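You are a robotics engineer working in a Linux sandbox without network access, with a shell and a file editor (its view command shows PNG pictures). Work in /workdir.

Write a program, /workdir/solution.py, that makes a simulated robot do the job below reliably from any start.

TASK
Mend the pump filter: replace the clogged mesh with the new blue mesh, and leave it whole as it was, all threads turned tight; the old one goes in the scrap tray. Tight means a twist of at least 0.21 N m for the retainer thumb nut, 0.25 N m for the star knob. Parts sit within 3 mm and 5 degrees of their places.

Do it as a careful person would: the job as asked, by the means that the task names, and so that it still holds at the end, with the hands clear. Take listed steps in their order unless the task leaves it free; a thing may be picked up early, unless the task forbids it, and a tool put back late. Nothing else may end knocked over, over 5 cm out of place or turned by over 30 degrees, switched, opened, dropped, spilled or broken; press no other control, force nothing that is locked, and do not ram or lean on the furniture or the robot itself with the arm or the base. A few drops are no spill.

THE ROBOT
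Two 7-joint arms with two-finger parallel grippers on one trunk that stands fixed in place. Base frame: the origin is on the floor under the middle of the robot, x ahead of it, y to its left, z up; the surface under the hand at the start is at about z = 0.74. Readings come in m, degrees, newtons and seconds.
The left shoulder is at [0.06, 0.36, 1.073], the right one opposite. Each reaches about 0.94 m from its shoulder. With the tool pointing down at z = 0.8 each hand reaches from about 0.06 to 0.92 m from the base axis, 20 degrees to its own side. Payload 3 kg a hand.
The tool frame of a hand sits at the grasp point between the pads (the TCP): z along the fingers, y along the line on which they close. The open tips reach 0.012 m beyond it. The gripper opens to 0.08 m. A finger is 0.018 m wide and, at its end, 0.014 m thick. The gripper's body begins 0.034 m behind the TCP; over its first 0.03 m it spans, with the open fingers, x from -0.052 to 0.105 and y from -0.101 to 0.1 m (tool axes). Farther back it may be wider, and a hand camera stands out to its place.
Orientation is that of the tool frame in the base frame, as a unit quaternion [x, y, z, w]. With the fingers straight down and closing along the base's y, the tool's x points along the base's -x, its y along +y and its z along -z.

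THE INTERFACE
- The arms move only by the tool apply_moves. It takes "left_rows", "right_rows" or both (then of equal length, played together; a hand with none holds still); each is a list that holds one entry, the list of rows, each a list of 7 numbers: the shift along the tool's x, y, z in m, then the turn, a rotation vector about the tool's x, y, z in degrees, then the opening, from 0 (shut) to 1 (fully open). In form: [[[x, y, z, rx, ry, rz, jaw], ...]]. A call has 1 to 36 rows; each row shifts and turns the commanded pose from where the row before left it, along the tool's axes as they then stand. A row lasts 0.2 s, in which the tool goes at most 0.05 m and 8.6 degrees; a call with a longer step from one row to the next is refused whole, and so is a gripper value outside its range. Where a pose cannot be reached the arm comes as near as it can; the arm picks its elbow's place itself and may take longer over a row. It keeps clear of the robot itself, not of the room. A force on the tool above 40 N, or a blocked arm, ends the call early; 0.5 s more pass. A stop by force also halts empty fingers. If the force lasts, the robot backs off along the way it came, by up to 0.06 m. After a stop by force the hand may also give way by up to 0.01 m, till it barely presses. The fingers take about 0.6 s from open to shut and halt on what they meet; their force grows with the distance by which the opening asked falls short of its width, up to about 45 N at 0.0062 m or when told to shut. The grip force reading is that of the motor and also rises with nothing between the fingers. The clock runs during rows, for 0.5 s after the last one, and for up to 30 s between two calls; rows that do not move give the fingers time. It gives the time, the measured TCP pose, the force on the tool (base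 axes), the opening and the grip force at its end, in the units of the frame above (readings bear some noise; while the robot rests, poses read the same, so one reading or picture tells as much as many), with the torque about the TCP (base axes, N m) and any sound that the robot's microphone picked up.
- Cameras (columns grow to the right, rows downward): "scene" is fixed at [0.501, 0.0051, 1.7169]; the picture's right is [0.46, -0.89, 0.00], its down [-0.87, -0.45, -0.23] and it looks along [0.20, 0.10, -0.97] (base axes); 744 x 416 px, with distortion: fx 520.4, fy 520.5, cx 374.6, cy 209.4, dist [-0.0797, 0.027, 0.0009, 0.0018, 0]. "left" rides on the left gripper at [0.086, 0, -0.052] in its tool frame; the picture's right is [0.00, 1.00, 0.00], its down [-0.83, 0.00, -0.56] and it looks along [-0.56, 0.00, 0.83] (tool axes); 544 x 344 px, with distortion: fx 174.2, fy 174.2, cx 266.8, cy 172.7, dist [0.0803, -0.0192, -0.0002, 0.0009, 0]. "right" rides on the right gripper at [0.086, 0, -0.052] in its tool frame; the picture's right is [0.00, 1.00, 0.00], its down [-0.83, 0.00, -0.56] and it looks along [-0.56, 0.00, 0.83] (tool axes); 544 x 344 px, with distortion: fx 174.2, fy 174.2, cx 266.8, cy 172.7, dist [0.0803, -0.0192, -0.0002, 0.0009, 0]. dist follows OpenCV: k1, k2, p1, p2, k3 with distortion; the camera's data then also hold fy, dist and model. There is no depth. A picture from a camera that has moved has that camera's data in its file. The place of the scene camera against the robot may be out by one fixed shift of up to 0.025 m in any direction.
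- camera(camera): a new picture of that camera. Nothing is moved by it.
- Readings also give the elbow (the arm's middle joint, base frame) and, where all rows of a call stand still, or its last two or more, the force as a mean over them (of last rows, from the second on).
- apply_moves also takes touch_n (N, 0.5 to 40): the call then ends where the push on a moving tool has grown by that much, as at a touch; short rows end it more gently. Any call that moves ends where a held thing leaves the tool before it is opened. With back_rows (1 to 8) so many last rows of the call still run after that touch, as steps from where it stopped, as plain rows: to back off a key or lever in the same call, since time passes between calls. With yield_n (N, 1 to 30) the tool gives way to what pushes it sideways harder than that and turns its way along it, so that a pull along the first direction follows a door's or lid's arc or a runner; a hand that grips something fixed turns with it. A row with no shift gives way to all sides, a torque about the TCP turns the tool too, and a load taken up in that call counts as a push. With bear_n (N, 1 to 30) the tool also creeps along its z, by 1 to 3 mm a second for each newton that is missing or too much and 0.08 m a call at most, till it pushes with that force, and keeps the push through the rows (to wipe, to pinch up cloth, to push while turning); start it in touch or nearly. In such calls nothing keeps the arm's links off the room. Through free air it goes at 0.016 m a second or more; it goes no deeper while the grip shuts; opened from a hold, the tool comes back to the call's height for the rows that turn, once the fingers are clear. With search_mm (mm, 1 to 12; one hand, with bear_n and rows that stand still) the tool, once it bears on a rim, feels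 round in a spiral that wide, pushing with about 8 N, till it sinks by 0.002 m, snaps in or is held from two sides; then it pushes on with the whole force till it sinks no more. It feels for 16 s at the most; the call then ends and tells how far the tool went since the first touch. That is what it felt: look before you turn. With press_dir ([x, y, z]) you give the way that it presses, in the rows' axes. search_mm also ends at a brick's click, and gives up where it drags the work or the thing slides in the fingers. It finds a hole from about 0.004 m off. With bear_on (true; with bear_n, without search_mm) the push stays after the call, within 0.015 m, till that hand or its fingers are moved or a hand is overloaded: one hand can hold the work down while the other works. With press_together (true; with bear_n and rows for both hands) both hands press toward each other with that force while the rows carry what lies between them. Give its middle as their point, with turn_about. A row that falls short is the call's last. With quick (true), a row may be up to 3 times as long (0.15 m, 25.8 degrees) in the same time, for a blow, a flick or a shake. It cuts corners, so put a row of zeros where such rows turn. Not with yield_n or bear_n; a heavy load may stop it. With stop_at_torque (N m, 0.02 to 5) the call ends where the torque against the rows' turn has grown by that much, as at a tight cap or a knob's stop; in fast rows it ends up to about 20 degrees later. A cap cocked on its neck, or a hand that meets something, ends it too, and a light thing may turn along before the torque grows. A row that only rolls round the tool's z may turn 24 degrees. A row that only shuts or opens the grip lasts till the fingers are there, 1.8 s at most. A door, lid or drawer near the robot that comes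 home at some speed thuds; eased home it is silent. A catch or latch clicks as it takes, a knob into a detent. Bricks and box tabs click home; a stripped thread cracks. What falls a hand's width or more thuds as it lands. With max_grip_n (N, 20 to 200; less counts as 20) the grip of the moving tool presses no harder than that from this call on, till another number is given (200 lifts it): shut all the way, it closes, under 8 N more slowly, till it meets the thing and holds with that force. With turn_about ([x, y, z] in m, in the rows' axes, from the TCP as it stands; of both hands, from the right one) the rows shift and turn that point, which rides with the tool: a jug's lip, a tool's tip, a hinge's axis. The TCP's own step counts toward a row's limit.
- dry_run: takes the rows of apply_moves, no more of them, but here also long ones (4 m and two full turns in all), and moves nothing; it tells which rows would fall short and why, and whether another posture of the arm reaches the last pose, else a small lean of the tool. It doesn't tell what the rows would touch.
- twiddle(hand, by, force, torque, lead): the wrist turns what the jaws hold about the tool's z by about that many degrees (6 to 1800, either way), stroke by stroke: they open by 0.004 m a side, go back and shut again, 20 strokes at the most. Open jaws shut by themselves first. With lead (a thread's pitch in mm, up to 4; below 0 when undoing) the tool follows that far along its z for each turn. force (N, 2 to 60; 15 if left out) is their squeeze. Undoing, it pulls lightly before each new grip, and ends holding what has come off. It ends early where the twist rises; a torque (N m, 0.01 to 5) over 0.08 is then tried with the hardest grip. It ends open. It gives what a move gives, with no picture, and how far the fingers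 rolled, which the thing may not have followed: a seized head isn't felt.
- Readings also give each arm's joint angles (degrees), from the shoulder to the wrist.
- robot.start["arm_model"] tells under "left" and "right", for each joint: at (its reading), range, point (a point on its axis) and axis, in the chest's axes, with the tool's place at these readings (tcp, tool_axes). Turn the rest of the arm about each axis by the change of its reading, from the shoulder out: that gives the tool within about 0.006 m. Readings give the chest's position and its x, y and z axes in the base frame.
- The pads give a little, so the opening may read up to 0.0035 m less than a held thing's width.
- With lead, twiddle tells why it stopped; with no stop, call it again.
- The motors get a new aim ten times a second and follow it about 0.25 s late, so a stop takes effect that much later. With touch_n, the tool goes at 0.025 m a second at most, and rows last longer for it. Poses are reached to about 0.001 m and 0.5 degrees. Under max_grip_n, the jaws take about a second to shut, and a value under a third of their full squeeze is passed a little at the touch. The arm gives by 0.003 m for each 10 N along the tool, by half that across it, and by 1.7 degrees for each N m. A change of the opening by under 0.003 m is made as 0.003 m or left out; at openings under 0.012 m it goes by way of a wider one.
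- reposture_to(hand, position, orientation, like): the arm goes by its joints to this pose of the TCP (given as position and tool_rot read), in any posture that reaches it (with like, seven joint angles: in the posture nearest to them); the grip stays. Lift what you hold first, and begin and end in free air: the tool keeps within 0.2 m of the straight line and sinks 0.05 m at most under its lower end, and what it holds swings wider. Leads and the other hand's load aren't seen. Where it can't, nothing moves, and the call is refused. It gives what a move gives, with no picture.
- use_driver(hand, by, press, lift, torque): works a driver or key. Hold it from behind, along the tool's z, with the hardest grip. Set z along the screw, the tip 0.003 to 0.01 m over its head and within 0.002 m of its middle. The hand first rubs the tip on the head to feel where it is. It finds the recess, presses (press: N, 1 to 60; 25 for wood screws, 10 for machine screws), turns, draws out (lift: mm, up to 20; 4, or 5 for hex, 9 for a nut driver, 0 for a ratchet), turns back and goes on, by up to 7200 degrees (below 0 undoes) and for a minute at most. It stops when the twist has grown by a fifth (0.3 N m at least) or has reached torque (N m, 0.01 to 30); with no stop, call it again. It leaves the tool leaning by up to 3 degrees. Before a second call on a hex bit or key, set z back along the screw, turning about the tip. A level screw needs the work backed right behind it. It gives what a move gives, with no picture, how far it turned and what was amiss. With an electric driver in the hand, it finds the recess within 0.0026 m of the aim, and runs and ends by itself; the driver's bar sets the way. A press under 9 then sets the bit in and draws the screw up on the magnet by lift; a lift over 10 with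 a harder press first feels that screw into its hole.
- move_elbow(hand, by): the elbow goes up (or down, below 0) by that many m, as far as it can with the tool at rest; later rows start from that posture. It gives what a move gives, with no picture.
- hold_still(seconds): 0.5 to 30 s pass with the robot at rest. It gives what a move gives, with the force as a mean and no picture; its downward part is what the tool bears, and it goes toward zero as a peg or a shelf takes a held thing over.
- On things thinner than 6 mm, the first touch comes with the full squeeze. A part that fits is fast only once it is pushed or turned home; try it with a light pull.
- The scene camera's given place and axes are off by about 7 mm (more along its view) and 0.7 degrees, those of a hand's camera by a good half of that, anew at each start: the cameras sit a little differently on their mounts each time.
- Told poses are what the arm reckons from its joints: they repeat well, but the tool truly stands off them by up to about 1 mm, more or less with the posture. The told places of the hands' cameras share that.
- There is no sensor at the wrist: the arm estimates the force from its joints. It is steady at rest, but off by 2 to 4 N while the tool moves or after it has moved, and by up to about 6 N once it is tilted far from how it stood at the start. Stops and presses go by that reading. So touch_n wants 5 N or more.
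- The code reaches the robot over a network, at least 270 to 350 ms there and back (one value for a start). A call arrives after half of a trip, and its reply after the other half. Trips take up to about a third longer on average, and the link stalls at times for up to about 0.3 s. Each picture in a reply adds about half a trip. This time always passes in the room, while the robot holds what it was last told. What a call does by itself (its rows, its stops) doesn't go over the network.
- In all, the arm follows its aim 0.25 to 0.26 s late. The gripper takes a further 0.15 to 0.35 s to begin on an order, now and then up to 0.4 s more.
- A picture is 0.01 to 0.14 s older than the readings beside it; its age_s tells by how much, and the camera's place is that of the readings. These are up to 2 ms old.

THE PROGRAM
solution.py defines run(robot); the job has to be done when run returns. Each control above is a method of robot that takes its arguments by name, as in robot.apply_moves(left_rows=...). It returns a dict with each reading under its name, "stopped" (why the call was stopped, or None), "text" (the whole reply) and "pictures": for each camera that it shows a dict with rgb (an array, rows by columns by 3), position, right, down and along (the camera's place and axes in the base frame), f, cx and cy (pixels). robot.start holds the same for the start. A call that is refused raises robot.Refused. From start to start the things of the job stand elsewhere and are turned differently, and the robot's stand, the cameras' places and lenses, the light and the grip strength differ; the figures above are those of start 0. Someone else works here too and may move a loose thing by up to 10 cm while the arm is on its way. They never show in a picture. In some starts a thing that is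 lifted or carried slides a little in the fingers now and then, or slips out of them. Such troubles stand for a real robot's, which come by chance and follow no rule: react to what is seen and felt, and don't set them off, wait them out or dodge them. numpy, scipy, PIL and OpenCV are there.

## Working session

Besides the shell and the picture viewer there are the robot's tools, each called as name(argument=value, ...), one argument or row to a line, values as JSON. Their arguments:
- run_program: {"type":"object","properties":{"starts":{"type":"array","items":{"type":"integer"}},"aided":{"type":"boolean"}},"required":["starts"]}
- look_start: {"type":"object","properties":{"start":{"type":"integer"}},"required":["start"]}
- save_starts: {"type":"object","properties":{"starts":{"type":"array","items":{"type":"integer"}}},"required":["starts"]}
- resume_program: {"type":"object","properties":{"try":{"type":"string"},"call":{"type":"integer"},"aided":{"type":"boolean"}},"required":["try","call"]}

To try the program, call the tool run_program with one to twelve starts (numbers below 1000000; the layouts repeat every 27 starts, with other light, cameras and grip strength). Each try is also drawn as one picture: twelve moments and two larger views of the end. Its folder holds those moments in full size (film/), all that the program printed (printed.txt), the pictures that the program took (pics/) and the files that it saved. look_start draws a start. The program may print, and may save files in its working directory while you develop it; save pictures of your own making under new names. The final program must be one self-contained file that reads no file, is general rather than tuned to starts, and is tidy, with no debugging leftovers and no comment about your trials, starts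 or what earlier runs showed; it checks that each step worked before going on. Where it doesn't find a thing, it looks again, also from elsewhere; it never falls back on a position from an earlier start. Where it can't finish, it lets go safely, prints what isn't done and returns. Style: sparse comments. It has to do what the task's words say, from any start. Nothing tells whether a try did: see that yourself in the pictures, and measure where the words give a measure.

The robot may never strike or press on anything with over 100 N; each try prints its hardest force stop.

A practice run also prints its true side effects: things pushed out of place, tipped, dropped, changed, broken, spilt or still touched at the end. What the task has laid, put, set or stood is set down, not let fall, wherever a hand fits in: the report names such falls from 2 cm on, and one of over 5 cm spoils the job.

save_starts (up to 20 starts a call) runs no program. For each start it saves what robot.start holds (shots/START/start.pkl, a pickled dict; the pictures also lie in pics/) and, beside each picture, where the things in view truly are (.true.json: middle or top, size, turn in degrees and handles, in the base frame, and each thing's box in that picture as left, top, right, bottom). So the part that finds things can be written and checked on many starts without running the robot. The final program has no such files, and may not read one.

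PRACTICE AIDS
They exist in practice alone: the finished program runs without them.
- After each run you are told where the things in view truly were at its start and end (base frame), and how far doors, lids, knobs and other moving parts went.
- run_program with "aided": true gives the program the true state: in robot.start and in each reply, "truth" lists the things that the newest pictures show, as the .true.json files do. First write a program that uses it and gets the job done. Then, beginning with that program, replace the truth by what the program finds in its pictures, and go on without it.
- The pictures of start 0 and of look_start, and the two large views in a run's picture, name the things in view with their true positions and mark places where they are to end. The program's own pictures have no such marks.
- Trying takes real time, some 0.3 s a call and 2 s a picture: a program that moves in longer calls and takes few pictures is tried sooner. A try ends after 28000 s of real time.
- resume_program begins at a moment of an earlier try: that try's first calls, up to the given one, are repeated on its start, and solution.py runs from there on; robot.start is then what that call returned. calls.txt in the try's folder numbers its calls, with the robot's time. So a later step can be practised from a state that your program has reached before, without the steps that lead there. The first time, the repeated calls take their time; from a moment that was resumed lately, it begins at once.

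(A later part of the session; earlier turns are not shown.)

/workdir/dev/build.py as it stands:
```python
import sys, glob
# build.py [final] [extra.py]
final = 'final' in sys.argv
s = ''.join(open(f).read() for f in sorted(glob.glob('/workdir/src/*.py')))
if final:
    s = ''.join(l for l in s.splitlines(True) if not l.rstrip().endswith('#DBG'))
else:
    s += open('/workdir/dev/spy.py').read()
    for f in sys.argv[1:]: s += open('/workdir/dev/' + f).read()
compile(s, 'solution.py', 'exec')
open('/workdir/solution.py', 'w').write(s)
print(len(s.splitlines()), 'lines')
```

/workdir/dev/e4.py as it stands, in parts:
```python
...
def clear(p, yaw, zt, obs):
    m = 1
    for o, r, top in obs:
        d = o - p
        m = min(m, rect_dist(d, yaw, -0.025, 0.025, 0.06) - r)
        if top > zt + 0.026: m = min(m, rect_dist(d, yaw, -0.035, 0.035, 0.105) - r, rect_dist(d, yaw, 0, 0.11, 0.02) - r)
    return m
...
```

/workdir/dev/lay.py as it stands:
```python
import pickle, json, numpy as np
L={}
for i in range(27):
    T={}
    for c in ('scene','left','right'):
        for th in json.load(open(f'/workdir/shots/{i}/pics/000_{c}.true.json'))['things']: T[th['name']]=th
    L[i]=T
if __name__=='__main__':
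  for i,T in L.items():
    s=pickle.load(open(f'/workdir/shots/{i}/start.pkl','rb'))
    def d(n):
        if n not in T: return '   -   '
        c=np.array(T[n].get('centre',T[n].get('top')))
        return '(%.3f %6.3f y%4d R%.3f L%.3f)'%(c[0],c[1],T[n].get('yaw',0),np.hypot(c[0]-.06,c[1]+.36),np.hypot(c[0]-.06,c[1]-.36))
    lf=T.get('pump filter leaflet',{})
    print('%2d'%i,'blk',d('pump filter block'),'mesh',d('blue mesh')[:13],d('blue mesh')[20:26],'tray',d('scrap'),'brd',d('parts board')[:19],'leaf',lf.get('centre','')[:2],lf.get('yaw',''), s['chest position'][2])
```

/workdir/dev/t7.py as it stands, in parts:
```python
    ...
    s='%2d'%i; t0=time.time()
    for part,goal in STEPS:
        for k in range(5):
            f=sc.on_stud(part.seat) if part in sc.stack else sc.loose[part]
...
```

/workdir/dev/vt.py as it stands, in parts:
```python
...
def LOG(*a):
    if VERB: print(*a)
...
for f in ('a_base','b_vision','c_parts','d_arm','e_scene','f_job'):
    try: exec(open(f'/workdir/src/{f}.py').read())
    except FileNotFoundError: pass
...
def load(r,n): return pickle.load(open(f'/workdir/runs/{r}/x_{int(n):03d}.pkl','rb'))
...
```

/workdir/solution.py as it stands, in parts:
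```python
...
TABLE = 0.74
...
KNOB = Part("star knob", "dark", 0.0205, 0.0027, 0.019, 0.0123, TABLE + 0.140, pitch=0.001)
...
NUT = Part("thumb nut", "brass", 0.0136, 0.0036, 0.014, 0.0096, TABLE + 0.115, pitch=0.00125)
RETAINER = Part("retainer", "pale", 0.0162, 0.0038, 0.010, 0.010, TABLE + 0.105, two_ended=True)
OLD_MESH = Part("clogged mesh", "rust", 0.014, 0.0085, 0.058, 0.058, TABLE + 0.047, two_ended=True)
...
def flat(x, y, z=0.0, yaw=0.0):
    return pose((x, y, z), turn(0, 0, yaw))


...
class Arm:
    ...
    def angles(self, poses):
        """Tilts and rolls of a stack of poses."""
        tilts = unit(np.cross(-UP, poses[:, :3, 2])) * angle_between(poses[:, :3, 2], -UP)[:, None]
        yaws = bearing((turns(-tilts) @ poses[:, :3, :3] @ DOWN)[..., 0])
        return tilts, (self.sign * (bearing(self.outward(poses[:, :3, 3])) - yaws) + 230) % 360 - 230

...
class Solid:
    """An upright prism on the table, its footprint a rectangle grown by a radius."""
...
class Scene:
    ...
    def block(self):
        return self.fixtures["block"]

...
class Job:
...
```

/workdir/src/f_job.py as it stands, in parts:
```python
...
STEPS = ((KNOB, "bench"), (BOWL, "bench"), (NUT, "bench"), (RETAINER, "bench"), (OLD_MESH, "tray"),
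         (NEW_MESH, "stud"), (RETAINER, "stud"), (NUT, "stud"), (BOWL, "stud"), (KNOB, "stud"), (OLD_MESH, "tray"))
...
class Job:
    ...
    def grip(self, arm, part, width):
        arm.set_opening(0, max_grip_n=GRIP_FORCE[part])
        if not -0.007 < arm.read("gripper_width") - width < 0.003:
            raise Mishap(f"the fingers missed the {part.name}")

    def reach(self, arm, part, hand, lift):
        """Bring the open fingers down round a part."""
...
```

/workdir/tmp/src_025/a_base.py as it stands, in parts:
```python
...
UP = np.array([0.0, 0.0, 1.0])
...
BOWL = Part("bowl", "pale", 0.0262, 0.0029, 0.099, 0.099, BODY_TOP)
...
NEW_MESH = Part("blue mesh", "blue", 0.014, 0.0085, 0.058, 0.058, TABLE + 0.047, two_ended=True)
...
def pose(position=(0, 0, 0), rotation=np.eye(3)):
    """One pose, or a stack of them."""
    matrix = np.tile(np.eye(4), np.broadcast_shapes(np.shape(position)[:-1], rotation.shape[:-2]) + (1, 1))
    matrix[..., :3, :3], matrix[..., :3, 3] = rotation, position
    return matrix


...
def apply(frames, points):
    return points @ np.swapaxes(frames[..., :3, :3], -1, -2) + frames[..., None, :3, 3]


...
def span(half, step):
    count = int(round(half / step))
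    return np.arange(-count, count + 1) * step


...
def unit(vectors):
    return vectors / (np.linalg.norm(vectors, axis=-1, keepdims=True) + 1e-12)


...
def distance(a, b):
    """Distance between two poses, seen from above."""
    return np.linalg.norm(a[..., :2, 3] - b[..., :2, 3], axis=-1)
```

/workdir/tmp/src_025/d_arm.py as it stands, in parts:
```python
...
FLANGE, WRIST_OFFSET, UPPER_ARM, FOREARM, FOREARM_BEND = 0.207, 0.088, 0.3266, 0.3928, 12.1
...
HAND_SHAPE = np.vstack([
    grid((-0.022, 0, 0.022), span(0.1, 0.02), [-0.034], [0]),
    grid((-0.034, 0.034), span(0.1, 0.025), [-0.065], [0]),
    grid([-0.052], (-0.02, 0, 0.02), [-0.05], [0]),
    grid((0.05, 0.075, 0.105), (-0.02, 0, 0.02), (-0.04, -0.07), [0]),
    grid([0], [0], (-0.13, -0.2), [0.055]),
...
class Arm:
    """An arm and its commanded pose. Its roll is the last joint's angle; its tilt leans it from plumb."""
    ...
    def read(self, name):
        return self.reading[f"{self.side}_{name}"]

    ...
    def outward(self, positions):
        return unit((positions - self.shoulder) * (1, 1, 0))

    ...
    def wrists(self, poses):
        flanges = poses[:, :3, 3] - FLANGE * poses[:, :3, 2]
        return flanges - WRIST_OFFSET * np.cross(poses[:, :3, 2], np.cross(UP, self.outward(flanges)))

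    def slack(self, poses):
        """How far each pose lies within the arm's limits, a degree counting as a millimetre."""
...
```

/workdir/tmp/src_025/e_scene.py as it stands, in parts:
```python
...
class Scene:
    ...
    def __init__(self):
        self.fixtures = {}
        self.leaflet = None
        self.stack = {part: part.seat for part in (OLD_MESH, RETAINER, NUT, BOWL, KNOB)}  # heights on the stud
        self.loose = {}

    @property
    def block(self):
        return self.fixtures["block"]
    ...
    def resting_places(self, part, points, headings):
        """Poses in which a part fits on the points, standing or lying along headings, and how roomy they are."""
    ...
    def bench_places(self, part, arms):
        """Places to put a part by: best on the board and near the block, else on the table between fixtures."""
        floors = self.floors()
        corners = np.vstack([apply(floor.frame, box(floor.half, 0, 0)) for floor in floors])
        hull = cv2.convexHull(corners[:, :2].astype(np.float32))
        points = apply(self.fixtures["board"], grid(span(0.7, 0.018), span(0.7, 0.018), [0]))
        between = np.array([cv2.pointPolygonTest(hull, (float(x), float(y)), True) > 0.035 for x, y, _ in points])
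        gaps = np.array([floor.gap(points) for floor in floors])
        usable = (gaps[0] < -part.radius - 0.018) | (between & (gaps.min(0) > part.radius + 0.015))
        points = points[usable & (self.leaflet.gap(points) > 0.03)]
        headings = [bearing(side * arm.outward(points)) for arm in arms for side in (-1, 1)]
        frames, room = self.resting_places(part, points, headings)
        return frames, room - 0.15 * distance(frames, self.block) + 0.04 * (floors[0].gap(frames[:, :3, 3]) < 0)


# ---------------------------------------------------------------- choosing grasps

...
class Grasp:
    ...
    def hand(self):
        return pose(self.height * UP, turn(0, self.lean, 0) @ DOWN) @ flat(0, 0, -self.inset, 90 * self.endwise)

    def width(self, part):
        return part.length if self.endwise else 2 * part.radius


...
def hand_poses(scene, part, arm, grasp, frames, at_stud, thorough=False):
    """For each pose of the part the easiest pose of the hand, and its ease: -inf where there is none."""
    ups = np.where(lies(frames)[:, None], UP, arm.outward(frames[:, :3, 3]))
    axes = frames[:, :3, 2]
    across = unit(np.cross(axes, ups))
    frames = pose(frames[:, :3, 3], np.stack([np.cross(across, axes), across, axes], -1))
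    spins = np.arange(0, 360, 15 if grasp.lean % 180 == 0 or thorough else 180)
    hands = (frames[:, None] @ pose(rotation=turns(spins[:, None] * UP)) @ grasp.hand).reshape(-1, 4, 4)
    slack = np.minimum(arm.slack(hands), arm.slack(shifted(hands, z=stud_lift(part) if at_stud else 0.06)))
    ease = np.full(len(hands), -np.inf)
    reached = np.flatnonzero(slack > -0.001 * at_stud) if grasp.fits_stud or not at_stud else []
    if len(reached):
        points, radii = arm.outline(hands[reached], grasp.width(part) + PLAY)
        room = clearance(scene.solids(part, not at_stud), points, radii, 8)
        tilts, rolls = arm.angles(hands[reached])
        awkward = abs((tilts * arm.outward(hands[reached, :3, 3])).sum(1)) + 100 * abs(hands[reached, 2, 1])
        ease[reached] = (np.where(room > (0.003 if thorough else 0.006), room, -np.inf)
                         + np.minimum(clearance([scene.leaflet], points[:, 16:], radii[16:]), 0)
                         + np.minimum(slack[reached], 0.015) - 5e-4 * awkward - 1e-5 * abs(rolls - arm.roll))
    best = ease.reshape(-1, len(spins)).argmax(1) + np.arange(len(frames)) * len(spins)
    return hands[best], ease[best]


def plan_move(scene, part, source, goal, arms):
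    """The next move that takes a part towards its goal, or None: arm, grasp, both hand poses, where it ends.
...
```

```bash
cd /workdir; python3 - <<'E'
import re
p='dev/t7.py'; s=open(p).read()
s=s.replace("    for part,goal in STEPS:\n","    for part,goal in STEPS[:-1]:\n")
open(p,'w').write(s)
E
(cd dev; time python3 t7.py > ../tmp/t7_before.txt 2>&1); cat tmp/t7_before.txt; sed -n 1,20p src/d_arm.py; sed -n 84,94p src/d_arm.py; grep -n "def pick" -A22 src/f_job.py; grep -n "def advance" -A32 src/f_job.py
```

```text
 0 kn0(0.27) bo0(0.32) nu0(0.38) re0(0.12T) me42 me42 re0 nu0 bo0 kn0 3.4s
 1 kn0(0.37) bo-12(0.39) nu0(0.12T) re0(0.13T) me42 me42 re0 nu0 bo-12 kn0 4.0s
 2 kn0(0.27) bo0(0.16T) nu0(0.28) re0(0.30) me42 me42 re0 nu0 bo0 kn0 2.5s
 3 kn0(0.26) bo0(0.14T) nu0(0.27) re0(0.32) me42 me42 re0 nu0 bo0 kn0 2.3s
 4 kn0(0.31) bo0(0.14T) nu0(0.35) re0(0.40) me42 me42 re0 nu0 bo0 kn0 2.6s
 5 kn0(0.22) bo0(0.33) nu0(0.38) re0(0.12T) me42 me42 re0 nu0 bo0 kn0 3.7s
 6 kn0(0.18) bo0(0.32) nu0(0.12T) re0(0.20) me42 me42 re0 nu0 bo0 kn0 3.2s
 7 kn0(0.31) bo-12(0.14T) nu0(0.37) re0(0.39) me42 me42 re0 nu0 bo-12 kn0 4.2s
 8 kn0(0.35) bo-12(0.15T) nu0(0.37) re0(0.30) meL42 me0(0.23) me42 re0 nu0 bo-12 kn0 2.6s
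 9 kn0(0.30) bo0(0.36) nu0(0.12T) re0(0.12T) me42 me42 re0 nu0 bo0 kn0 3.5s
10 kn0(0.18) bo-12(0.32) nu0(0.35) re0(0.24) meL42 me42 re0 nu0 bo-12 kn0 2.3s
11 kn0(0.19) bo0(0.33) nu0(0.13T) re0(0.24) me42 me42 re0 nu0 bo0 kn0 1.9s
12 kn0(0.34) bo0(0.15T) nu0(0.36) re0(0.40) me42 me42 re0 nu0 bo0 kn0 2.9s
13 kn0(0.19) bo0(0.35) nu0(0.29) re0(0.18) meL42 me42 re0 nu0 bo0 kn0 2.4s
14 kn0(0.14T) bo0(0.14T) nu0(0.37) re0(0.43) me42 me42 re0 nu0 bo0 kn0 3.1s
15 kn0(0.23) bo0(0.14T) nu0(0.27) re0(0.30) me42 me42 re0 nu0 bo0 kn0 4.4s
16 kn0(0.14T) bo-12(0.15T) nu0(0.33) re0(0.42) meL42 me42 re0 nu0 bo-12 kn0 3.0s
17 kn0(0.26) bo0(0.30) nu0(0.32) re0(0.33) me42 me42 re0 nu0 bo0 kn0 3.3s
18 kn0(0.29) bo0(0.14T) nu0(0.30) re0(0.33) me42 me42 re0 nu0 bo0 kn0 3.2s
19 kn0(0.21) bo0(0.35) nu0(0.19) re0(0.13T) meL42 me42 re0 nu0 bo0 kn0 3.0s
20 kn0(0.36) bo0(0.14T) nu0(0.37) re0(0.38) me42 me42 re0 nu0 bo0 kn0 3.4s
21 kn0(0.20) bo0(0.32) nu0(0.27) re0(0.36) me42 me42 re0 nu0 bo0 kn0 2.6s
22 kn0(0.25) bo0(0.14T) nu0(0.32) re0(0.14T) me42 me42 re0 nu0 bo0 kn0 3.6s
23 kn0(0.28) bo0(0.15T) nu0(0.33) re0(0.13T) me42 me42 re0 nu0 bo0 kn0 2.8s
24 kn0(0.22) bo0(0.36) nu0(0.12T) re0(0.12T) me42 me42 re0 nu0 bo0 kn0 2.3s
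25 kn0(0.27) bo0(0.15T) nu0(0.32) re0(0.31) me42 me42 re0 nu0 bo0 kn0 3.7s
26 kn0(0.22) bo0(0.32) nu0(0.30) re0(0.32) me42 me90(0.12T) me-45(0.13T) me42 re0 nu0 bo0 kn0 4.1s


# ---------------------------------------------------------------- the arms

FULL_OPENING = 0.08
PLAY = 0.014  # how much wider than a part the fingers open
FLANGE, WRIST_OFFSET, UPPER_ARM, FOREARM, FOREARM_BEND = 0.207, 0.088, 0.3266, 0.3928, 12.1
ROLL_LOW, ROLL_HIGH, BEND_LOW = -200, 100, -31
GIVE_ALONG, GIVE_ACROSS = 0.0005, 0.0002  # of the arm, for each newton on the tool

# Points on the gripper's body, camera and wrist: x, y, z and radius
HAND_SHAPE = np.vstack([
    grid((-0.022, 0, 0.022), span(0.1, 0.02), [-0.034], [0]),
    grid((-0.034, 0.034), span(0.1, 0.025), [-0.065], [0]),
    grid([-0.052], (-0.02, 0, 0.02), [-0.05], [0]),
    grid((0.05, 0.075, 0.105), (-0.02, 0, 0.02), (-0.04, -0.07), [0]),
    grid([0], [0], (-0.13, -0.2), [0.055]),
])
FINGER_SHAPE = np.array([(0, 0.012), (0.014, 0.012), (0.02, -0.01), (0.03, -0.03)])  # outwards, z

    def outline(self, poses, opening):
        """Spheres that cover the hand and forearm at each pose, the fingertips first: middles and radii."""
        fingers = [(x, side * (opening / 2 + out), z) for out, z in FINGER_SHAPE
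                   for side in (-1, 1) for x in (-0.009, 0.009)]
        wrists = self.wrists(poses)
        forearm = unit(UP * 0.8 - self.outward(wrists))
        points = np.hstack([apply(poses, np.vstack([fingers, HAND_SHAPE[:, :3]])),
                            np.stack([wrists + k * forearm for k in (0, 0.08)], 1)])
        return points, np.r_[np.zeros(len(fingers)), HAND_SHAPE[:, 3], 0.06, 0.06]

    def call(self, control, **arguments):
329:    def pick(self, arm, part, grasp, hand):
330-        scene = self.scene
331-        threaded = part in scene.stack and part.pitch
332-        if threaded:
333-            hand = arm.plumb(hand, ROLL_HIGH if arm.sign > 0 else ROLL_LOW)
334-        top = STUD_TOP if part in scene.stack else part_solid(part, scene.loose[part]).top
335-        arm.opening = grasp.width(part) + PLAY
336-        self.reach(arm, part, hand, max(top + 0.024 - hand[2, 3], 0.02))
337-        self.grip(arm, part, grasp.width(part))
338-        if threaded:
339-            self.tight.discard(part)
340-            self.unscrew(arm, part, grasp)
341-        scene.stack.pop(part, None)
342-        scene.loose.pop(part, None)
343-        arm.load, arm.load_pose = part, np.linalg.inv(grasp.hand)
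344-        self.lift_off(arm)
345-
346-    def lift_off(self, arm):
347-        """Draw the held part straight up if it is on the stud."""
348-        part, frame = arm.load, arm.aim @ arm.load_pose
349-        rise = part.seat + stud_lift(part) - frame[2, 3]
350-        if rise > 0.001 and distance(frame, self.scene.block) < 0.015 and not self.draw_up(arm, rise, 13):
351-            self.scene.stack[part] = frame[2, 3]
418:    def advance(self, part, goal, make_room=True):
419-        """Make the next move with a part, or return True if it is where it belongs."""
420-        if goal == "tray":
421-            self.check_fixture("tray")
422-        frame = self.locate(part, 1 if goal == "bench" and part not in self.unsettled else 2)
423-        LOG("@ bring", part.name, goal, frame[:3, 3], frame[:3, 2])  #DBG
424-        if self.arrived(part, frame, goal):
425-            return True
426-        on_stud = part in self.scene.stack
427-        stage = "bench" if goal == "stud" and (on_stud or part in self.unsettled) else goal
428-        plan = (plan_move(self.scene, part, frame, stage, self.arms[:1])
429-                or plan_move(self.scene, part, frame, stage, self.arms))
430-        if plan is None:
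431-            for other, place in self.scene.loose.items():
432-                if other is not part and other.length > 0.03 and distance(place, frame) < 0.125 and make_room:
433-                    self.unsettled.add(other)
434-                    self.advance(other, "bench", False)
435-                    return False
436-            self.unsettled.discard(part)
437-            self.last_seen[part] = self.scene.loose.pop(part, frame)
438-            raise Mishap(f"no hand can move the {part.name} from where it is")
439-        arm, grasp, start, end, place = plan
440-        LOG("@ plan", arm.side, grasp, start[:3, 3], end[:3, 3], place)  #DBG
441-        arm.haven = end if on_stud else start
442-        self.pick(arm, part, grasp, start)
443-        if place == "stud":
444-            self.put_on_stud(arm, grasp, end)
445-        else:
446-            self.put_down(arm, end)
447-        return False
448-
449-    def bring(self, part, goal):
450-        """Move a part to the bench, the tray or its seat on the stud, and see that it is there."""
real	2m49.807s
user	2m45.452s
sys	0m0.414s
```

```bash
cd /workdir; python3 - <<'E'
def sub(p,a,b):
    s=open(p).read(); assert s.count(a)==1,(p,a,s.count(a)); open(p,'w').write(s.replace(a,b))
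sub('src/d_arm.py','''        wrists = self.wrists(poses)
        forearm = unit(UP * 0.8 - self.outward(wrists))
        points = np.hstack([apply(poses, np.vstack([fingers, HAND_SHAPE[:, :3]])),
                            np.stack([wrists + k * forearm for k in (0, 0.08)], 1)])
        return points, np.r_[np.zeros(len(fingers)), HAND_SHAPE[:, 3], 0.06, 0.06]
''','''        wrists, axes = self.wrists(poses), poses[:, :3, 2]
        flanges = poses[:, :3, 3] - FLANGE * axes
        back = WRIST_SWEEP * unit(wrists - flanges)
        # The arm picks its own posture, so the wrist may swing round the flange to either side.
        joints = [flanges + np.cos(a) * back + np.sin(a) * np.cross(axes, back) for a in np.radians(span(90, 45))]
        joints.append(wrists + 0.08 * unit(UP * 0.8 - self.outward(wrists)))
        points = np.hstack([apply(poses, np.vstack([fingers, HAND_SHAPE[:, :3]])), np.stack(joints, 1)])
        return points, np.r_[np.zeros(len(fingers)), HAND_SHAPE[:, 3], [0.06] * len(joints)]
''')
sub('src/d_arm.py','''ROLL_LOW, ROLL_HIGH, BEND_LOW = -200, 100, -31
''','''WRIST_SWEEP = 0.11  # from the flange to the middle of the wrist's housing
ROLL_LOW, ROLL_HIGH, BEND_LOW = -200, 100, -31
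''')
sub('src/e_scene.py','''        self.loose = {}

    @property''','''        self.loose = {}
        self.barred = []  # hand poses in which a pick has failed

    @property''')
sub('src/e_scene.py','''    ease = np.full(len(hands), -np.inf)
''','''    for barred in scene.barred * (not at_stud):
        slack[(distance(hands, barred) < 0.015) & ((hands[:, :3, :3] * barred[:3, :3]).sum((1, 2)) > 2.7)] = -1
    ease = np.full(len(hands), -np.inf)
''')
sub('src/f_job.py','''        self.reach(arm, part, hand, max(top + 0.024 - hand[2, 3], 0.02))
        self.grip(arm, part, grasp.width(part))
''','''        scene.barred.append(hand)
        self.reach(arm, part, hand, max(top + 0.024 - hand[2, 3], 0.02))
        self.grip(arm, part, grasp.width(part))
        scene.barred.pop()
''')
sub('src/f_job.py','''            self.unsettled.discard(part)
            self.last_seen[part] = self.scene.loose.pop(part, frame)
''','''            self.unsettled.discard(part)
            self.scene.barred.clear()
            self.last_seen[part] = self.scene.loose.pop(part, frame)
''')
E
(cd dev; time python3 t7.py > ../tmp/t7_after.txt 2>&1); diff <(sed 's/ [0-9.]*s$//' tmp/t7_before.txt) <(sed 's/ [0-9.]*s$//' tmp/t7_after.txt)
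```

```text
1c1
<  0 kn0(0.27) bo0(0.32) nu0(0.38) re0(0.12T) me42 me42 re0 nu0 bo0 kn0
---
>  0 kn0(0.27) bo0(0.32) nu0(0.38) re0(0.14T) me42 me42 re0 nu0 bo0 kn0
3,7c3,7
<  2 kn0(0.27) bo0(0.16T) nu0(0.28) re0(0.30) me42 me42 re0 nu0 bo0 kn0
<  3 kn0(0.26) bo0(0.14T) nu0(0.27) re0(0.32) me42 me42 re0 nu0 bo0 kn0
<  4 kn0(0.31) bo0(0.14T) nu0(0.35) re0(0.40) me42 me42 re0 nu0 bo0 kn0
<  5 kn0(0.22) bo0(0.33) nu0(0.38) re0(0.12T) me42 me42 re0 nu0 bo0 kn0
<  6 kn0(0.18) bo0(0.32) nu0(0.12T) re0(0.20) me42 me42 re0 nu0 bo0 kn0
---
>  2 kn0(0.27) bo0(0.16T) nu0(0.28) re0(0.30) me42(0.14T) meL42 me42 re0 nu0 bo0 kn0
>  3 kn0(0.27) bo0(0.14T) nu0(0.33) re0(0.24) me42(0.34) me-25 me42 re0 nu0 bo0 kn0
>  4 kn0(0.31) bo0(0.14T) nu0(0.35) re0(0.40) me42 me-25(0.37) me42 re0 nu0 bo0 kn0
>  5 kn0(0.22) bo0(0.37) nu0(0.12T) re0(0.23) me42 me42 re0 nu0 bo0 kn0
>  6 kn0(0.21) bo0(0.34) nu0(0.18) re0(0.19T) me42 me42 re0 nu0 bo0 kn0
10,14c10,14
<  9 kn0(0.30) bo0(0.36) nu0(0.12T) re0(0.12T) me42 me42 re0 nu0 bo0 kn0
< 10 kn0(0.18) bo-12(0.32) nu0(0.35) re0(0.24) meL42 me42 re0 nu0 bo-12 kn0
< 11 kn0(0.19) bo0(0.33) nu0(0.13T) re0(0.24) me42 me42 re0 nu0 bo0 kn0
< 12 kn0(0.34) bo0(0.15T) nu0(0.36) re0(0.40) me42 me42 re0 nu0 bo0 kn0
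< 13 kn0(0.19) bo0(0.35) nu0(0.29) re0(0.18) meL42 me42 re0 nu0 bo0 kn0
---
>  9 kn0(0.30) bo0(0.36) nu0(0.12T) re0(0.40) me42 me42 re0 nu0 bo0 kn0
> 10 kn0(0.22) bo-12(0.34) nu0(0.17) re0(0.11T) meL42 me42 re0 nu0 bo-12 kn0
> 11 kn0(0.21) bo0(0.34) nu0(0.13T) re0(0.26) me42 me42 re0 nu0 bo0 kn0
> 12 kn0(0.34) bo0(0.15T) nu0(0.36) re0(0.40) meL42 me42 re0 nu0 bo0 kn0
> 13 kn0(0.25) bo0(0.35) nu0(0.19) re0(0.11T) meL42 me42 re0 nu0 bo0 kn0
17,19c17,19
< 16 kn0(0.14T) bo-12(0.15T) nu0(0.33) re0(0.42) meL42 me42 re0 nu0 bo-12 kn0
< 17 kn0(0.26) bo0(0.30) nu0(0.32) re0(0.33) me42 me42 re0 nu0 bo0 kn0
< 18 kn0(0.29) bo0(0.14T) nu0(0.30) re0(0.33) me42 me42 re0 nu0 bo0 kn0
---
> 16 kn0(0.42) bo-12(0.14T) nu0(0.33) re0(0.37) meL42 me42 re0 nu0 bo-12 kn0
> 17 kn0(0.26) bo0(0.30) nu0(0.33) re0(0.37) me42 me42 re0 nu0 bo0 kn0
> 18 kn0(0.29) bo0(0.14T) nu0(0.30) re0(0.33) me42 me-25(0.14T) me42 re0 nu0 bo0 kn0
21,23c21,23
< 20 kn0(0.36) bo0(0.14T) nu0(0.37) re0(0.38) me42 me42 re0 nu0 bo0 kn0
< 21 kn0(0.20) bo0(0.32) nu0(0.27) re0(0.36) me42 me42 re0 nu0 bo0 kn0
< 22 kn0(0.25) bo0(0.14T) nu0(0.32) re0(0.14T) me42 me42 re0 nu0 bo0 kn0
---
> 20 kn0(0.36) bo0(0.14T) nu0(0.37) re0(0.38) me42(0.12T) me-25 me42 re0 nu0 bo0 kn0
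> 21 kn0(0.22) bo0(0.36) nu0(0.12T) re0(0.22) me42 me42 re0 nu0 bo0 kn0
> 22 kn0(0.25) bo0(0.14T) nu0(0.32) re0(0.43) me42 me42 re0 nu0 bo0 kn0
25,27c25,27
< 24 kn0(0.22) bo0(0.36) nu0(0.12T) re0(0.12T) me42 me42 re0 nu0 bo0 kn0
< 25 kn0(0.27) bo0(0.15T) nu0(0.32) re0(0.31) me42 me42 re0 nu0 bo0 kn0
< 26 kn0(0.22) bo0(0.32) nu0(0.30) re0(0.32) me42 me90(0.12T) me-45(0.13T) me42 re0 nu0 bo0 kn0
---
> 24 kn0(0.22) bo0(0.36) nu0(0.12T) re0(0.17T) me42 me42 re0 nu0 bo0 kn0
> 25 kn0(0.27) bo0(0.15T) nu0(0.32) re0(0.37) me42 me42 re0 nu0 bo0 kn0
> 26 kn0(0.22) bo0(0.32) nu0(0.32) re0(0.39) me42 me90(0.12T) me-45(0.13T) me42 re0 nu0 bo0 kn0
real	2m49.570s
user	2m48.816s
sys	0m0.345s
```

```bash
cd /workdir; python3 - <<'E'
def sub(p,a,b):
    s=open(p).read(); assert s.count(a)==1,(p,a,s.count(a)); open(p,'w').write(s.replace(a,b))
sub('src/e_scene.py','''        frames, room = self.resting_places(part, points, headings)
        return frames, room - 0.15''','''        frames, room = self.resting_places(part, points, headings)
        if part is BOWL:  # it is tall, and a hand that leans to a mesh needs room for its wrist
            for place in (self.fixtures["tray"], self.loose.get(NEW_MESH, self.block)):
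                room += np.minimum(distance(frames, pose(place[:3, 3] - 0.2 * arms[0].outward(place[:3, 3]))) - 0.18, 0)
        return frames, room - 0.15''')
E
cd dev; (python3 t7.py $(seq 0 13) > ../tmp/a.txt 2>&1 &  python3 t7.py $(seq 14 26) > ../tmp/b.txt 2>&1; wait); cat ../tmp/a.txt ../tmp/b.txt
```

```text
 0 kn0(0.27) bo0(0.32) nu0(0.38) re0(0.14T) me42 me42 re0 nu0 bo0 kn0 3.3s
 1 kn0(0.37) bo-12(0.14T) nu0(0.37) re0(0.39) me42 me42 re0 nu0 bo-12 kn0 3.9s
 2 kn0(0.27) bo-12(0.31) nu0(0.29) re0(0.33) me42 me42 re0 nu0 bo-12 kn0 2.4s
 3 kn0(0.27) bo-12(0.26) nu0(0.35) re0(0.20T) me42 me42 re0 nu0 bo-12 kn0 2.4s
 4 kn0(0.31) bo0(0.40) nu0(0.25) re0(0.13T) me42 me42 re0 nu0 bo0 kn0 2.7s
 5 kn0(0.22) bo0(0.37) nu0(0.12T) re0(0.23) me42 me42 re0 nu0 bo0 kn0 3.7s
 6 kn0(0.21) bo0(0.34) nu0(0.18) re0(0.19T) me42 me42 re0 nu0 bo0 kn0 3.4s
 7 kn0(0.31) bo-12(0.14T) nu0(0.37) re0(0.39) me42 me42 re0 nu0 bo-12 kn0 4.1s
 8 kn0(0.35) bo-12(0.15T) nu0(0.37) re0(0.30) meL42 me0(0.23) me42 re0 nu0 bo-12 kn0 2.1s
 9 kn0(0.30) bo0(0.36) nu0(0.12T) re0(0.16T) me42 me42 re0 nu0 bo0 kn0 2.8s
10 kn0(0.22) bo-12(0.34) nu0(0.17) re0(0.11T) meL42 me42 re0 nu0 bo-12 kn0 2.0s
11 kn0(0.21) bo0(0.34) nu0(0.13T) re0(0.26) me42 me42 re0 nu0 bo0 kn0 1.7s
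12 kn0(0.34) bo0(0.14T) nu0(0.36) re0(0.40) meL42 me-25(0.32) me42 re0 nu0 bo0 kn0 3.3s
13 kn0(0.25) bo0(0.35) nu0(0.19) re0(0.11T) meL42 me42 re0 nu0 bo0 kn0 2.4s
14 kn0(0.14T) bo0(0.14T) nu0(0.37) re0(0.43) me42 me42 re0 nu0 bo0 kn0 3.4s
15 kn0(0.23) bo0(0.14T) nu0(0.27) re0(0.30) me42 me42 re0 nu0 bo0 kn0 4.5s
16 kn0(0.42) bo-12(0.14T) nu0(0.33) re0(0.37) meL42 me42 re0 nu0 bo-12 kn0 2.2s
17 kn0(0.26) bo0(0.30) nu0(0.33) re0(0.37) me42 me42 re0 nu0 bo0 kn0 3.1s
18 kn0(0.29) bo-12(0.36) nu0(0.30) re0(0.35) me42 me42 re0 nu0 bo-12 kn0 3.3s
19 kn0(0.21) bo0(0.35) nu0(0.19) re0(0.13T) meL42 me42 re0 nu0 bo0 kn0 3.2s
20 kn0(0.36) bo0(0.14T) nu0(0.37) re0(0.38) me42(0.12T) me-25 me42 re0 nu0 bo0 kn0 4.6s
21 kn0(0.22) bo0(0.36) nu0(0.12T) re0(0.22) me42 me42 re0 nu0 bo0 kn0 2.5s
22 kn0(0.25) bo0(0.14T) nu0(0.32) re0(0.43) me42 me42 re0 nu0 bo0 kn0 3.0s
23 kn0(0.28) bo0(0.14T) nu0(0.33) re0(0.29) me42 me42 re0 nu0 bo0 kn0 3.0s
24 kn0(0.22) bo0(0.36) nu0(0.12T) re0(0.17T) me42 me42 re0 nu0 bo0 kn0 2.5s
25 kn0(0.27) bo0(0.15T) nu0(0.32) re0(0.37) me42 me42 re0 nu0 bo0 kn0 3.5s
26 kn0(0.22) bo0(0.32) nu0(0.32) re0(0.39) me42 me90(0.12T) me-45(0.13T) me42 re0 nu0 bo0 kn0 4.0s
```

```bash
cd /workdir/dev; grep -l "plan_move" t*.py; for f in $(grep -l "plan_move" t*.py); do echo "== $f: $(head -1 $f | cut -c1-120) ($(wc -l < $f))"; done
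```

```text
t16.py
t7.py
== t16.py: # planner: dropped parts at random places and attitudes (41)
== t7.py: # planner on the 27 layouts (26)
```

```bash
cd /workdir/dev; cat t16.py
```

```text
# planner: dropped parts at random places and attitudes
from vt import *
import vt
from lay import L
class Rb: pass
vt.VERB=False
rng=np.random.default_rng(int(sys.argv[1]))
fails=0;n=0;why=[]
for i in map(int,sys.argv[2:]) if sys.argv[2:] else range(27):
    rb=Rb(); rb.start=pickle.load(open(f'/workdir/shots/{i}/start.pkl','rb')); job=Job(rb); sc=job.scene
    vs=[shot(i),shot(i,'left')]
    for nm in ('block','board','tray'): sc.fixtures[nm]=find_fixture(vs,nm)
    b=L[i]['pump filter block']; sc.fixtures['block']=flat(*b['centre'][:2],0,b['yaw'])
    sc.leaflet=Solid(flat(*sc.block[:2,3]+(.29,0)),(.15,.2),0,TABLE+.25)
    m=L[i]['blue mesh']; sc.loose[NEW_MESH]=flat(*m['centre']) if m['tilt']<45 else pose(m['centre'],turn(0,0,80)@turn(0,90,0))
    s='%2d'%i; t0=time.time()
    for part,goal in STEPS[:4]:
        f=sc.on_stud(part.seat)
        p=plan_move(sc,part,f,goal,job.arms[:1]) or plan_move(sc,part,f,goal,job.arms)
        arm,g,st,en,place=p
        sc.stack.pop(part)
        for kind in ([2,1] if part is not RETAINER else [1]):
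            for _ in range(200):
                u=rng.uniform(.1,1.1); pt=sc.floor(((1-u)*st[:3,3]+u*en[:3,3]+rng.normal(0,.03,3))[None])[0]
                f=pose(pt)@attitudes(part,[rng.uniform(0,360)])[kind]
                pts=apply(f,np.outer((-1,0,1),UP*part.length/2))
                if all(x.gap(pts).min()>part.radius for x in sc.solids(part) if x.top>pt[2]+.001): break
            s+=' | %s@%.2f,r%.2f:'%(part.name.split()[-1][:2],distance(f,sc.block),np.linalg.norm((f[:3,3]-job.arms[0].shoulder)[:2])); n+=1
            for k in range(5):
                sc.loose[part]=f
                p=plan_move(sc,part,f,'bench',job.arms[:1]) or plan_move(sc,part,f,'bench',job.arms)
                if p is None:
                    src=np.array([f]+[f@pose(rotation=DOWN)]*part.two_ended)
                    ok=[(a.side[0],g_.lean) for a in job.arms for g_ in GRASPS[part] if hand_poses(sc,part,a,g_,src,False)[1].max()>-np.inf]
                    near=min([(distance(f,o),q.name[:4]) for q,o in sc.loose.items() if q is not part and q.length>.03])
                    why.append('%d %s kind %d block %.2f tall %.2f %s picks %s'%(i,part.name,kind,distance(f,sc.block),*near,ok)); s+=' NONE'; fails+=1; break
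                a,gg,_,e,_=p; f=e@np.linalg.inv((gg.tips_to or gg).hand); s+=' %s%d'%('L' if a.side=='left' else '',gg.lean)
                if f[2,2]>.7: break
        sc.loose[part]=en@np.linalg.inv(g.hand)
    pass
print(fails,n); print('\n'.join(why))
```

```bash
cd /workdir/dev; sed "s|/workdir/src/|/workdir/tmp/src_025/|" vt.py > vt_old.py; sed "s/from vt import/from vt_old import/; s/^import vt$/import vt_old as vt/" t16.py > t16_old.py; (OMP_NUM_THREADS=1 python3 t16.py 5 > ../tmp/a.txt 2>&1 & OMP_NUM_THREADS=1 python3 t16_old.py 5 > ../tmp/b.txt 2>&1; wait); echo new; cat ../tmp/a.txt; echo old; cat ../tmp/b.txt
```

```text
new
25 189
1 thumb nut kind 1 block 0.10 tall 0.06 bowl picks []
2 bowl kind 1 block 0.12 tall 0.05 blue picks []
2 retainer kind 1 block 0.19 tall 0.03 blue picks []
4 thumb nut kind 2 block 0.22 tall 0.12 blue picks [('r', 180)]
5 bowl kind 1 block 0.22 tall 0.19 blue picks []
6 thumb nut kind 1 block 0.08 tall 0.20 blue picks []
7 thumb nut kind 1 block 0.29 tall 0.09 blue picks []
8 thumb nut kind 2 block 0.21 tall 0.06 blue picks []
8 thumb nut kind 1 block 0.16 tall 0.06 bowl picks []
9 bowl kind 1 block 0.13 tall 0.09 blue picks []
10 thumb nut kind 2 block 0.10 tall 0.22 blue picks []
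11 retainer kind 1 block 0.18 tall 0.17 blue picks []
12 thumb nut kind 1 block 0.15 tall 0.06 bowl picks []
14 thumb nut kind 1 block 0.17 tall 0.06 bowl picks []
15 thumb nut kind 1 block 0.15 tall 0.13 blue picks []
16 thumb nut kind 2 block 0.08 tall 0.06 bowl picks []
16 thumb nut kind 1 block 0.17 tall 0.05 bowl picks []
17 retainer kind 1 block 0.21 tall 0.06 blue picks []
19 thumb nut kind 2 block 0.10 tall 0.25 bowl picks []
20 thumb nut kind 1 block 0.07 tall 0.08 bowl picks []
23 star knob kind 1 block 0.08 tall 0.15 blue picks []
23 thumb nut kind 1 block 0.15 tall 0.06 blue picks []
24 thumb nut kind 1 block 0.10 tall 0.19 blue picks []
25 thumb nut kind 1 block 0.12 tall 0.08 blue picks []
26 star knob kind 2 block 0.17 tall 0.05 blue picks []
old
16 189
2 thumb nut kind 2 block 0.20 tall 0.07 blue picks []
2 thumb nut kind 1 block 0.11 tall 0.08 blue picks []
5 retainer kind 1 block 0.04 tall 0.30 blue picks []
6 retainer kind 1 block 0.07 tall 0.20 blue picks []
7 thumb nut kind 1 block 0.29 tall 0.09 blue picks []
8 thumb nut kind 2 block 0.21 tall 0.06 blue picks []
8 thumb nut kind 1 block 0.16 tall 0.06 bowl picks []
9 retainer kind 1 block 0.04 tall 0.26 blue picks []
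10 retainer kind 1 block 0.24 tall 0.09 bowl picks []
11 retainer kind 1 block 0.26 tall 0.07 bowl picks []
12 retainer kind 1 block 0.12 tall 0.05 bowl picks []
20 retainer kind 1 block 0.17 tall 0.06 bowl picks []
23 retainer kind 1 block 0.08 tall 0.16 blue picks []
24 retainer kind 1 block 0.04 tall 0.28 blue picks []
26 thumb nut kind 1 block 0.08 tall 0.08 blue picks []
26 retainer kind 1 block 0.27 tall 0.08 bowl picks []
```

```bash
cd /workdir/dev; python3 - <<'E'
s=open('t16.py').read()
s=s.replace("fails=0;","import vt_old\nNEWO=Arm.outline; OLDO=vt_old.Arm.outline\nfails=0;")
s=s.replace("                    near=min(","                    Arm.outline=OLDO; ok.append('OLD OK' if (plan_move(sc,part,f,'bench',job.arms[:1]) or plan_move(sc,part,f,'bench',job.arms)) else 'old none'); Arm.outline=NEWO\n                    near=min(")
open('t32.py','w').write(s)
E
(OMP_NUM_THREADS=1 python3 t32.py 5 > ../tmp/a.txt 2>&1 & OMP_NUM_THREADS=1 python3 t32.py 6 > ../tmp/b.txt 2>&1; wait); head -qn1 ../tmp/a.txt ../tmp/b.txt; grep -h "OLD OK" ../tmp/a.txt ../tmp/b.txt
```

```text
25 189
16 189
16 star knob kind 2 block 0.16 tall 0.14 blue picks ['OLD OK']
21 retainer kind 1 block 0.18 tall 0.25 bowl picks ['OLD OK']
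```

```bash
cd /workdir/dev; cat > t33.py <<'E'
from vt import *
import vt, vt_old
vt.VERB=False
class Rb: start=pickle.load(open('/workdir/shots/6/start.pkl','rb'))
NEWO=Arm.outline
for name,outline in (('old wrist',vt_old.Arm.outline),('new wrist',NEWO)):
    Arm.outline=outline
    job=Job(Rb); sc=job.scene; sc.stack={}
    sc.fixtures=dict(block=flat(.724,-.191,0,-137),board=flat(.766,-.458,0,-93),tray=flat(.77,.151,0,-81))
    sc.leaflet=Solid(flat(*sc.block[:2,3]+(.29,0)),(.15,.2),0,TABLE+.25)
    sc.loose={NEW_MESH:flat(.822,-.049,.769),RETAINER:flat(.752,-.007,.745),BOWL:flat(.762,-.514,.797),NUT:flat(.713,-.061,.747),KNOB:flat(.75,-.369,.757),OLD_MESH:flat(.773,.154,.773)}
    for k in range(3):
        p=plan_move(sc,NEW_MESH,sc.loose[NEW_MESH],'stud',job.arms[:1]) or plan_move(sc,NEW_MESH,sc.loose[NEW_MESH],'stud',job.arms)
        a,g,st,en,pl=p; print(name,'after',k,'failed picks:',a.side,g.lean,'tool z',st[:3,2],'roll',a.angles(st[None])[1],'->',pl,en[:3,3]); sc.barred.append(st)
E
python3 t33.py; cd ..; python3 dev/build.py final; awk 'length>120' solution.py; diff tmp/final_025.py solution.py
```

```text
old wrist after 0 failed picks: right 42 tool z [ 0.62  0.25 -0.74] roll [-180.] -> stud [ 0.72 -0.19  0.84]
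old wrist after 1 failed picks: right 42 tool z [ 0.53 -0.41 -0.74] roll [-119.88] -> stud [ 0.72 -0.19  0.84]
old wrist after 2 failed picks: right -25 tool z [ 0.39  0.16 -0.91] roll [0.] -> bench [ 0.83 -0.26  0.79]
new wrist after 0 failed picks: right 42 tool z [ 0.53 -0.41 -0.74] roll [-119.88] -> stud [ 0.72 -0.19  0.84]
new wrist after 1 failed picks: right -25 tool z [ 0.39 -0.16 -0.91] roll [45.] -> bench [ 0.81 -0.37  0.8 ]
new wrist after 2 failed picks: left 42 tool z [ 0.67  0.02 -0.74] roll [-149.93] -> stud [ 0.72 -0.19  0.84]
1421 lines
561a562
> WRIST_SWEEP = 0.11  # from the flange to the middle of the wrist's housing
642,646c643,650
<         wrists = self.wrists(poses)
<         forearm = unit(UP * 0.8 - self.outward(wrists))
<         points = np.hstack([apply(poses, np.vstack([fingers, HAND_SHAPE[:, :3]])),
<                             np.stack([wrists + k * forearm for k in (0, 0.08)], 1)])
<         return points, np.r_[np.zeros(len(fingers)), HAND_SHAPE[:, 3], 0.06, 0.06]
---
>         wrists, axes = self.wrists(poses), poses[:, :3, 2]
>         flanges = poses[:, :3, 3] - FLANGE * axes
>         back = WRIST_SWEEP * unit(wrists - flanges)
>         # The arm picks its own posture, so the wrist may swing round the flange to either side.
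>         joints = [flanges + np.cos(a) * back + np.sin(a) * np.cross(axes, back) for a in np.radians(span(90, 45))]
>         joints.append(wrists + 0.08 * unit(UP * 0.8 - self.outward(wrists)))
>         points = np.hstack([apply(poses, np.vstack([fingers, HAND_SHAPE[:, :3]])), np.stack(joints, 1)])
>         return points, np.r_[np.zeros(len(fingers)), HAND_SHAPE[:, 3], [0.06] * len(joints)]
768a773
>         self.barred = []  # hand poses in which a pick has failed
842a848,850
>         if part is BOWL:  # it is tall, and a hand that leans to a mesh needs room for its wrist
>             for place in (self.fixtures["tray"], self.loose.get(NEW_MESH, self.block)):
>                 room += np.minimum(distance(frames, pose(place[:3, 3] - 0.2 * arms[0].outward(place[:3, 3]))) - 0.18, 0)
895a904,905
>     for barred in scene.barred * (not at_stud):
>         slack[(distance(hands, barred) < 0.015) & ((hands[:, :3, :3] * barred[:3, :3]).sum((1, 2)) > 2.7)] = -1
1260a1271
>         scene.barred.append(hand)
1262a1274
>         scene.barred.pop()
1354a1367
>             self.scene.barred.clear()
```

```bash
cd /workdir; python3 - <<'E'
def sub(p,a,b):
    s=open(p).read(); assert s.count(a)==1,(p,a,s.count(a)); open(p,'w').write(s.replace(a,b))
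sub('src/e_scene.py','''    for barred in scene.barred * (not at_stud):
        slack[(distance(hands, barred) < 0.015) & ((hands[:, :3, :3] * barred[:3, :3]).sum((1, 2)) > 2.7)] = -1
''','''    for barred in [] if at_stud else scene.barred:
        alike = (hands[:, :3, :3] * barred[:3, :3]).sum((1, 2)) > 1 + 2 * np.cos(np.radians(32))
        slack[alike & (distance(hands, barred) < 0.015)] = -np.inf
''')
sub('src/e_scene.py','''                room += np.minimum(distance(frames, pose(place[:3, 3] - 0.2 * arms[0].outward(place[:3, 3]))) - 0.18, 0)
''','''                wrist = pose(place[:3, 3] - 0.2 * arms[0].outward(place[:3, 3]))
                room += np.minimum(distance(frames, wrist) - 0.18, 0)
''')
E
(cd dev; python3 t33.py | tail -3; python3 t7.py 2 12); python3 dev/build.py final; awk 'length>120' solution.py; grep -c "LOG\|DBG\|Spy" solution.py; md5sum solution.py; cp solution.py tmp/final_031.py; rm -rf tmp/src_031; cp -r src tmp/src_031
```

```text
new wrist after 0 failed picks: right 42 tool z [ 0.53 -0.41 -0.74] roll [-119.88] -> stud [ 0.72 -0.19  0.84]
new wrist after 1 failed picks: right -25 tool z [ 0.39 -0.16 -0.91] roll [45.] -> bench [ 0.81 -0.37  0.8 ]
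new wrist after 2 failed picks: left 42 tool z [ 0.67  0.02 -0.74] roll [-149.93] -> stud [ 0.72 -0.19  0.84]
 2 kn0(0.27) bo-12(0.31) nu0(0.29) re0(0.33) me42 me42 re0 nu0 bo-12 kn0 2.8s
12 kn0(0.34) bo0(0.14T) nu0(0.36) re0(0.40) meL42 me-25(0.32) me42 re0 nu0 bo0 kn0 3.8s
1423 lines
0
ac26ab61b6644d7f246582a4f16e69a4  solution.py
```

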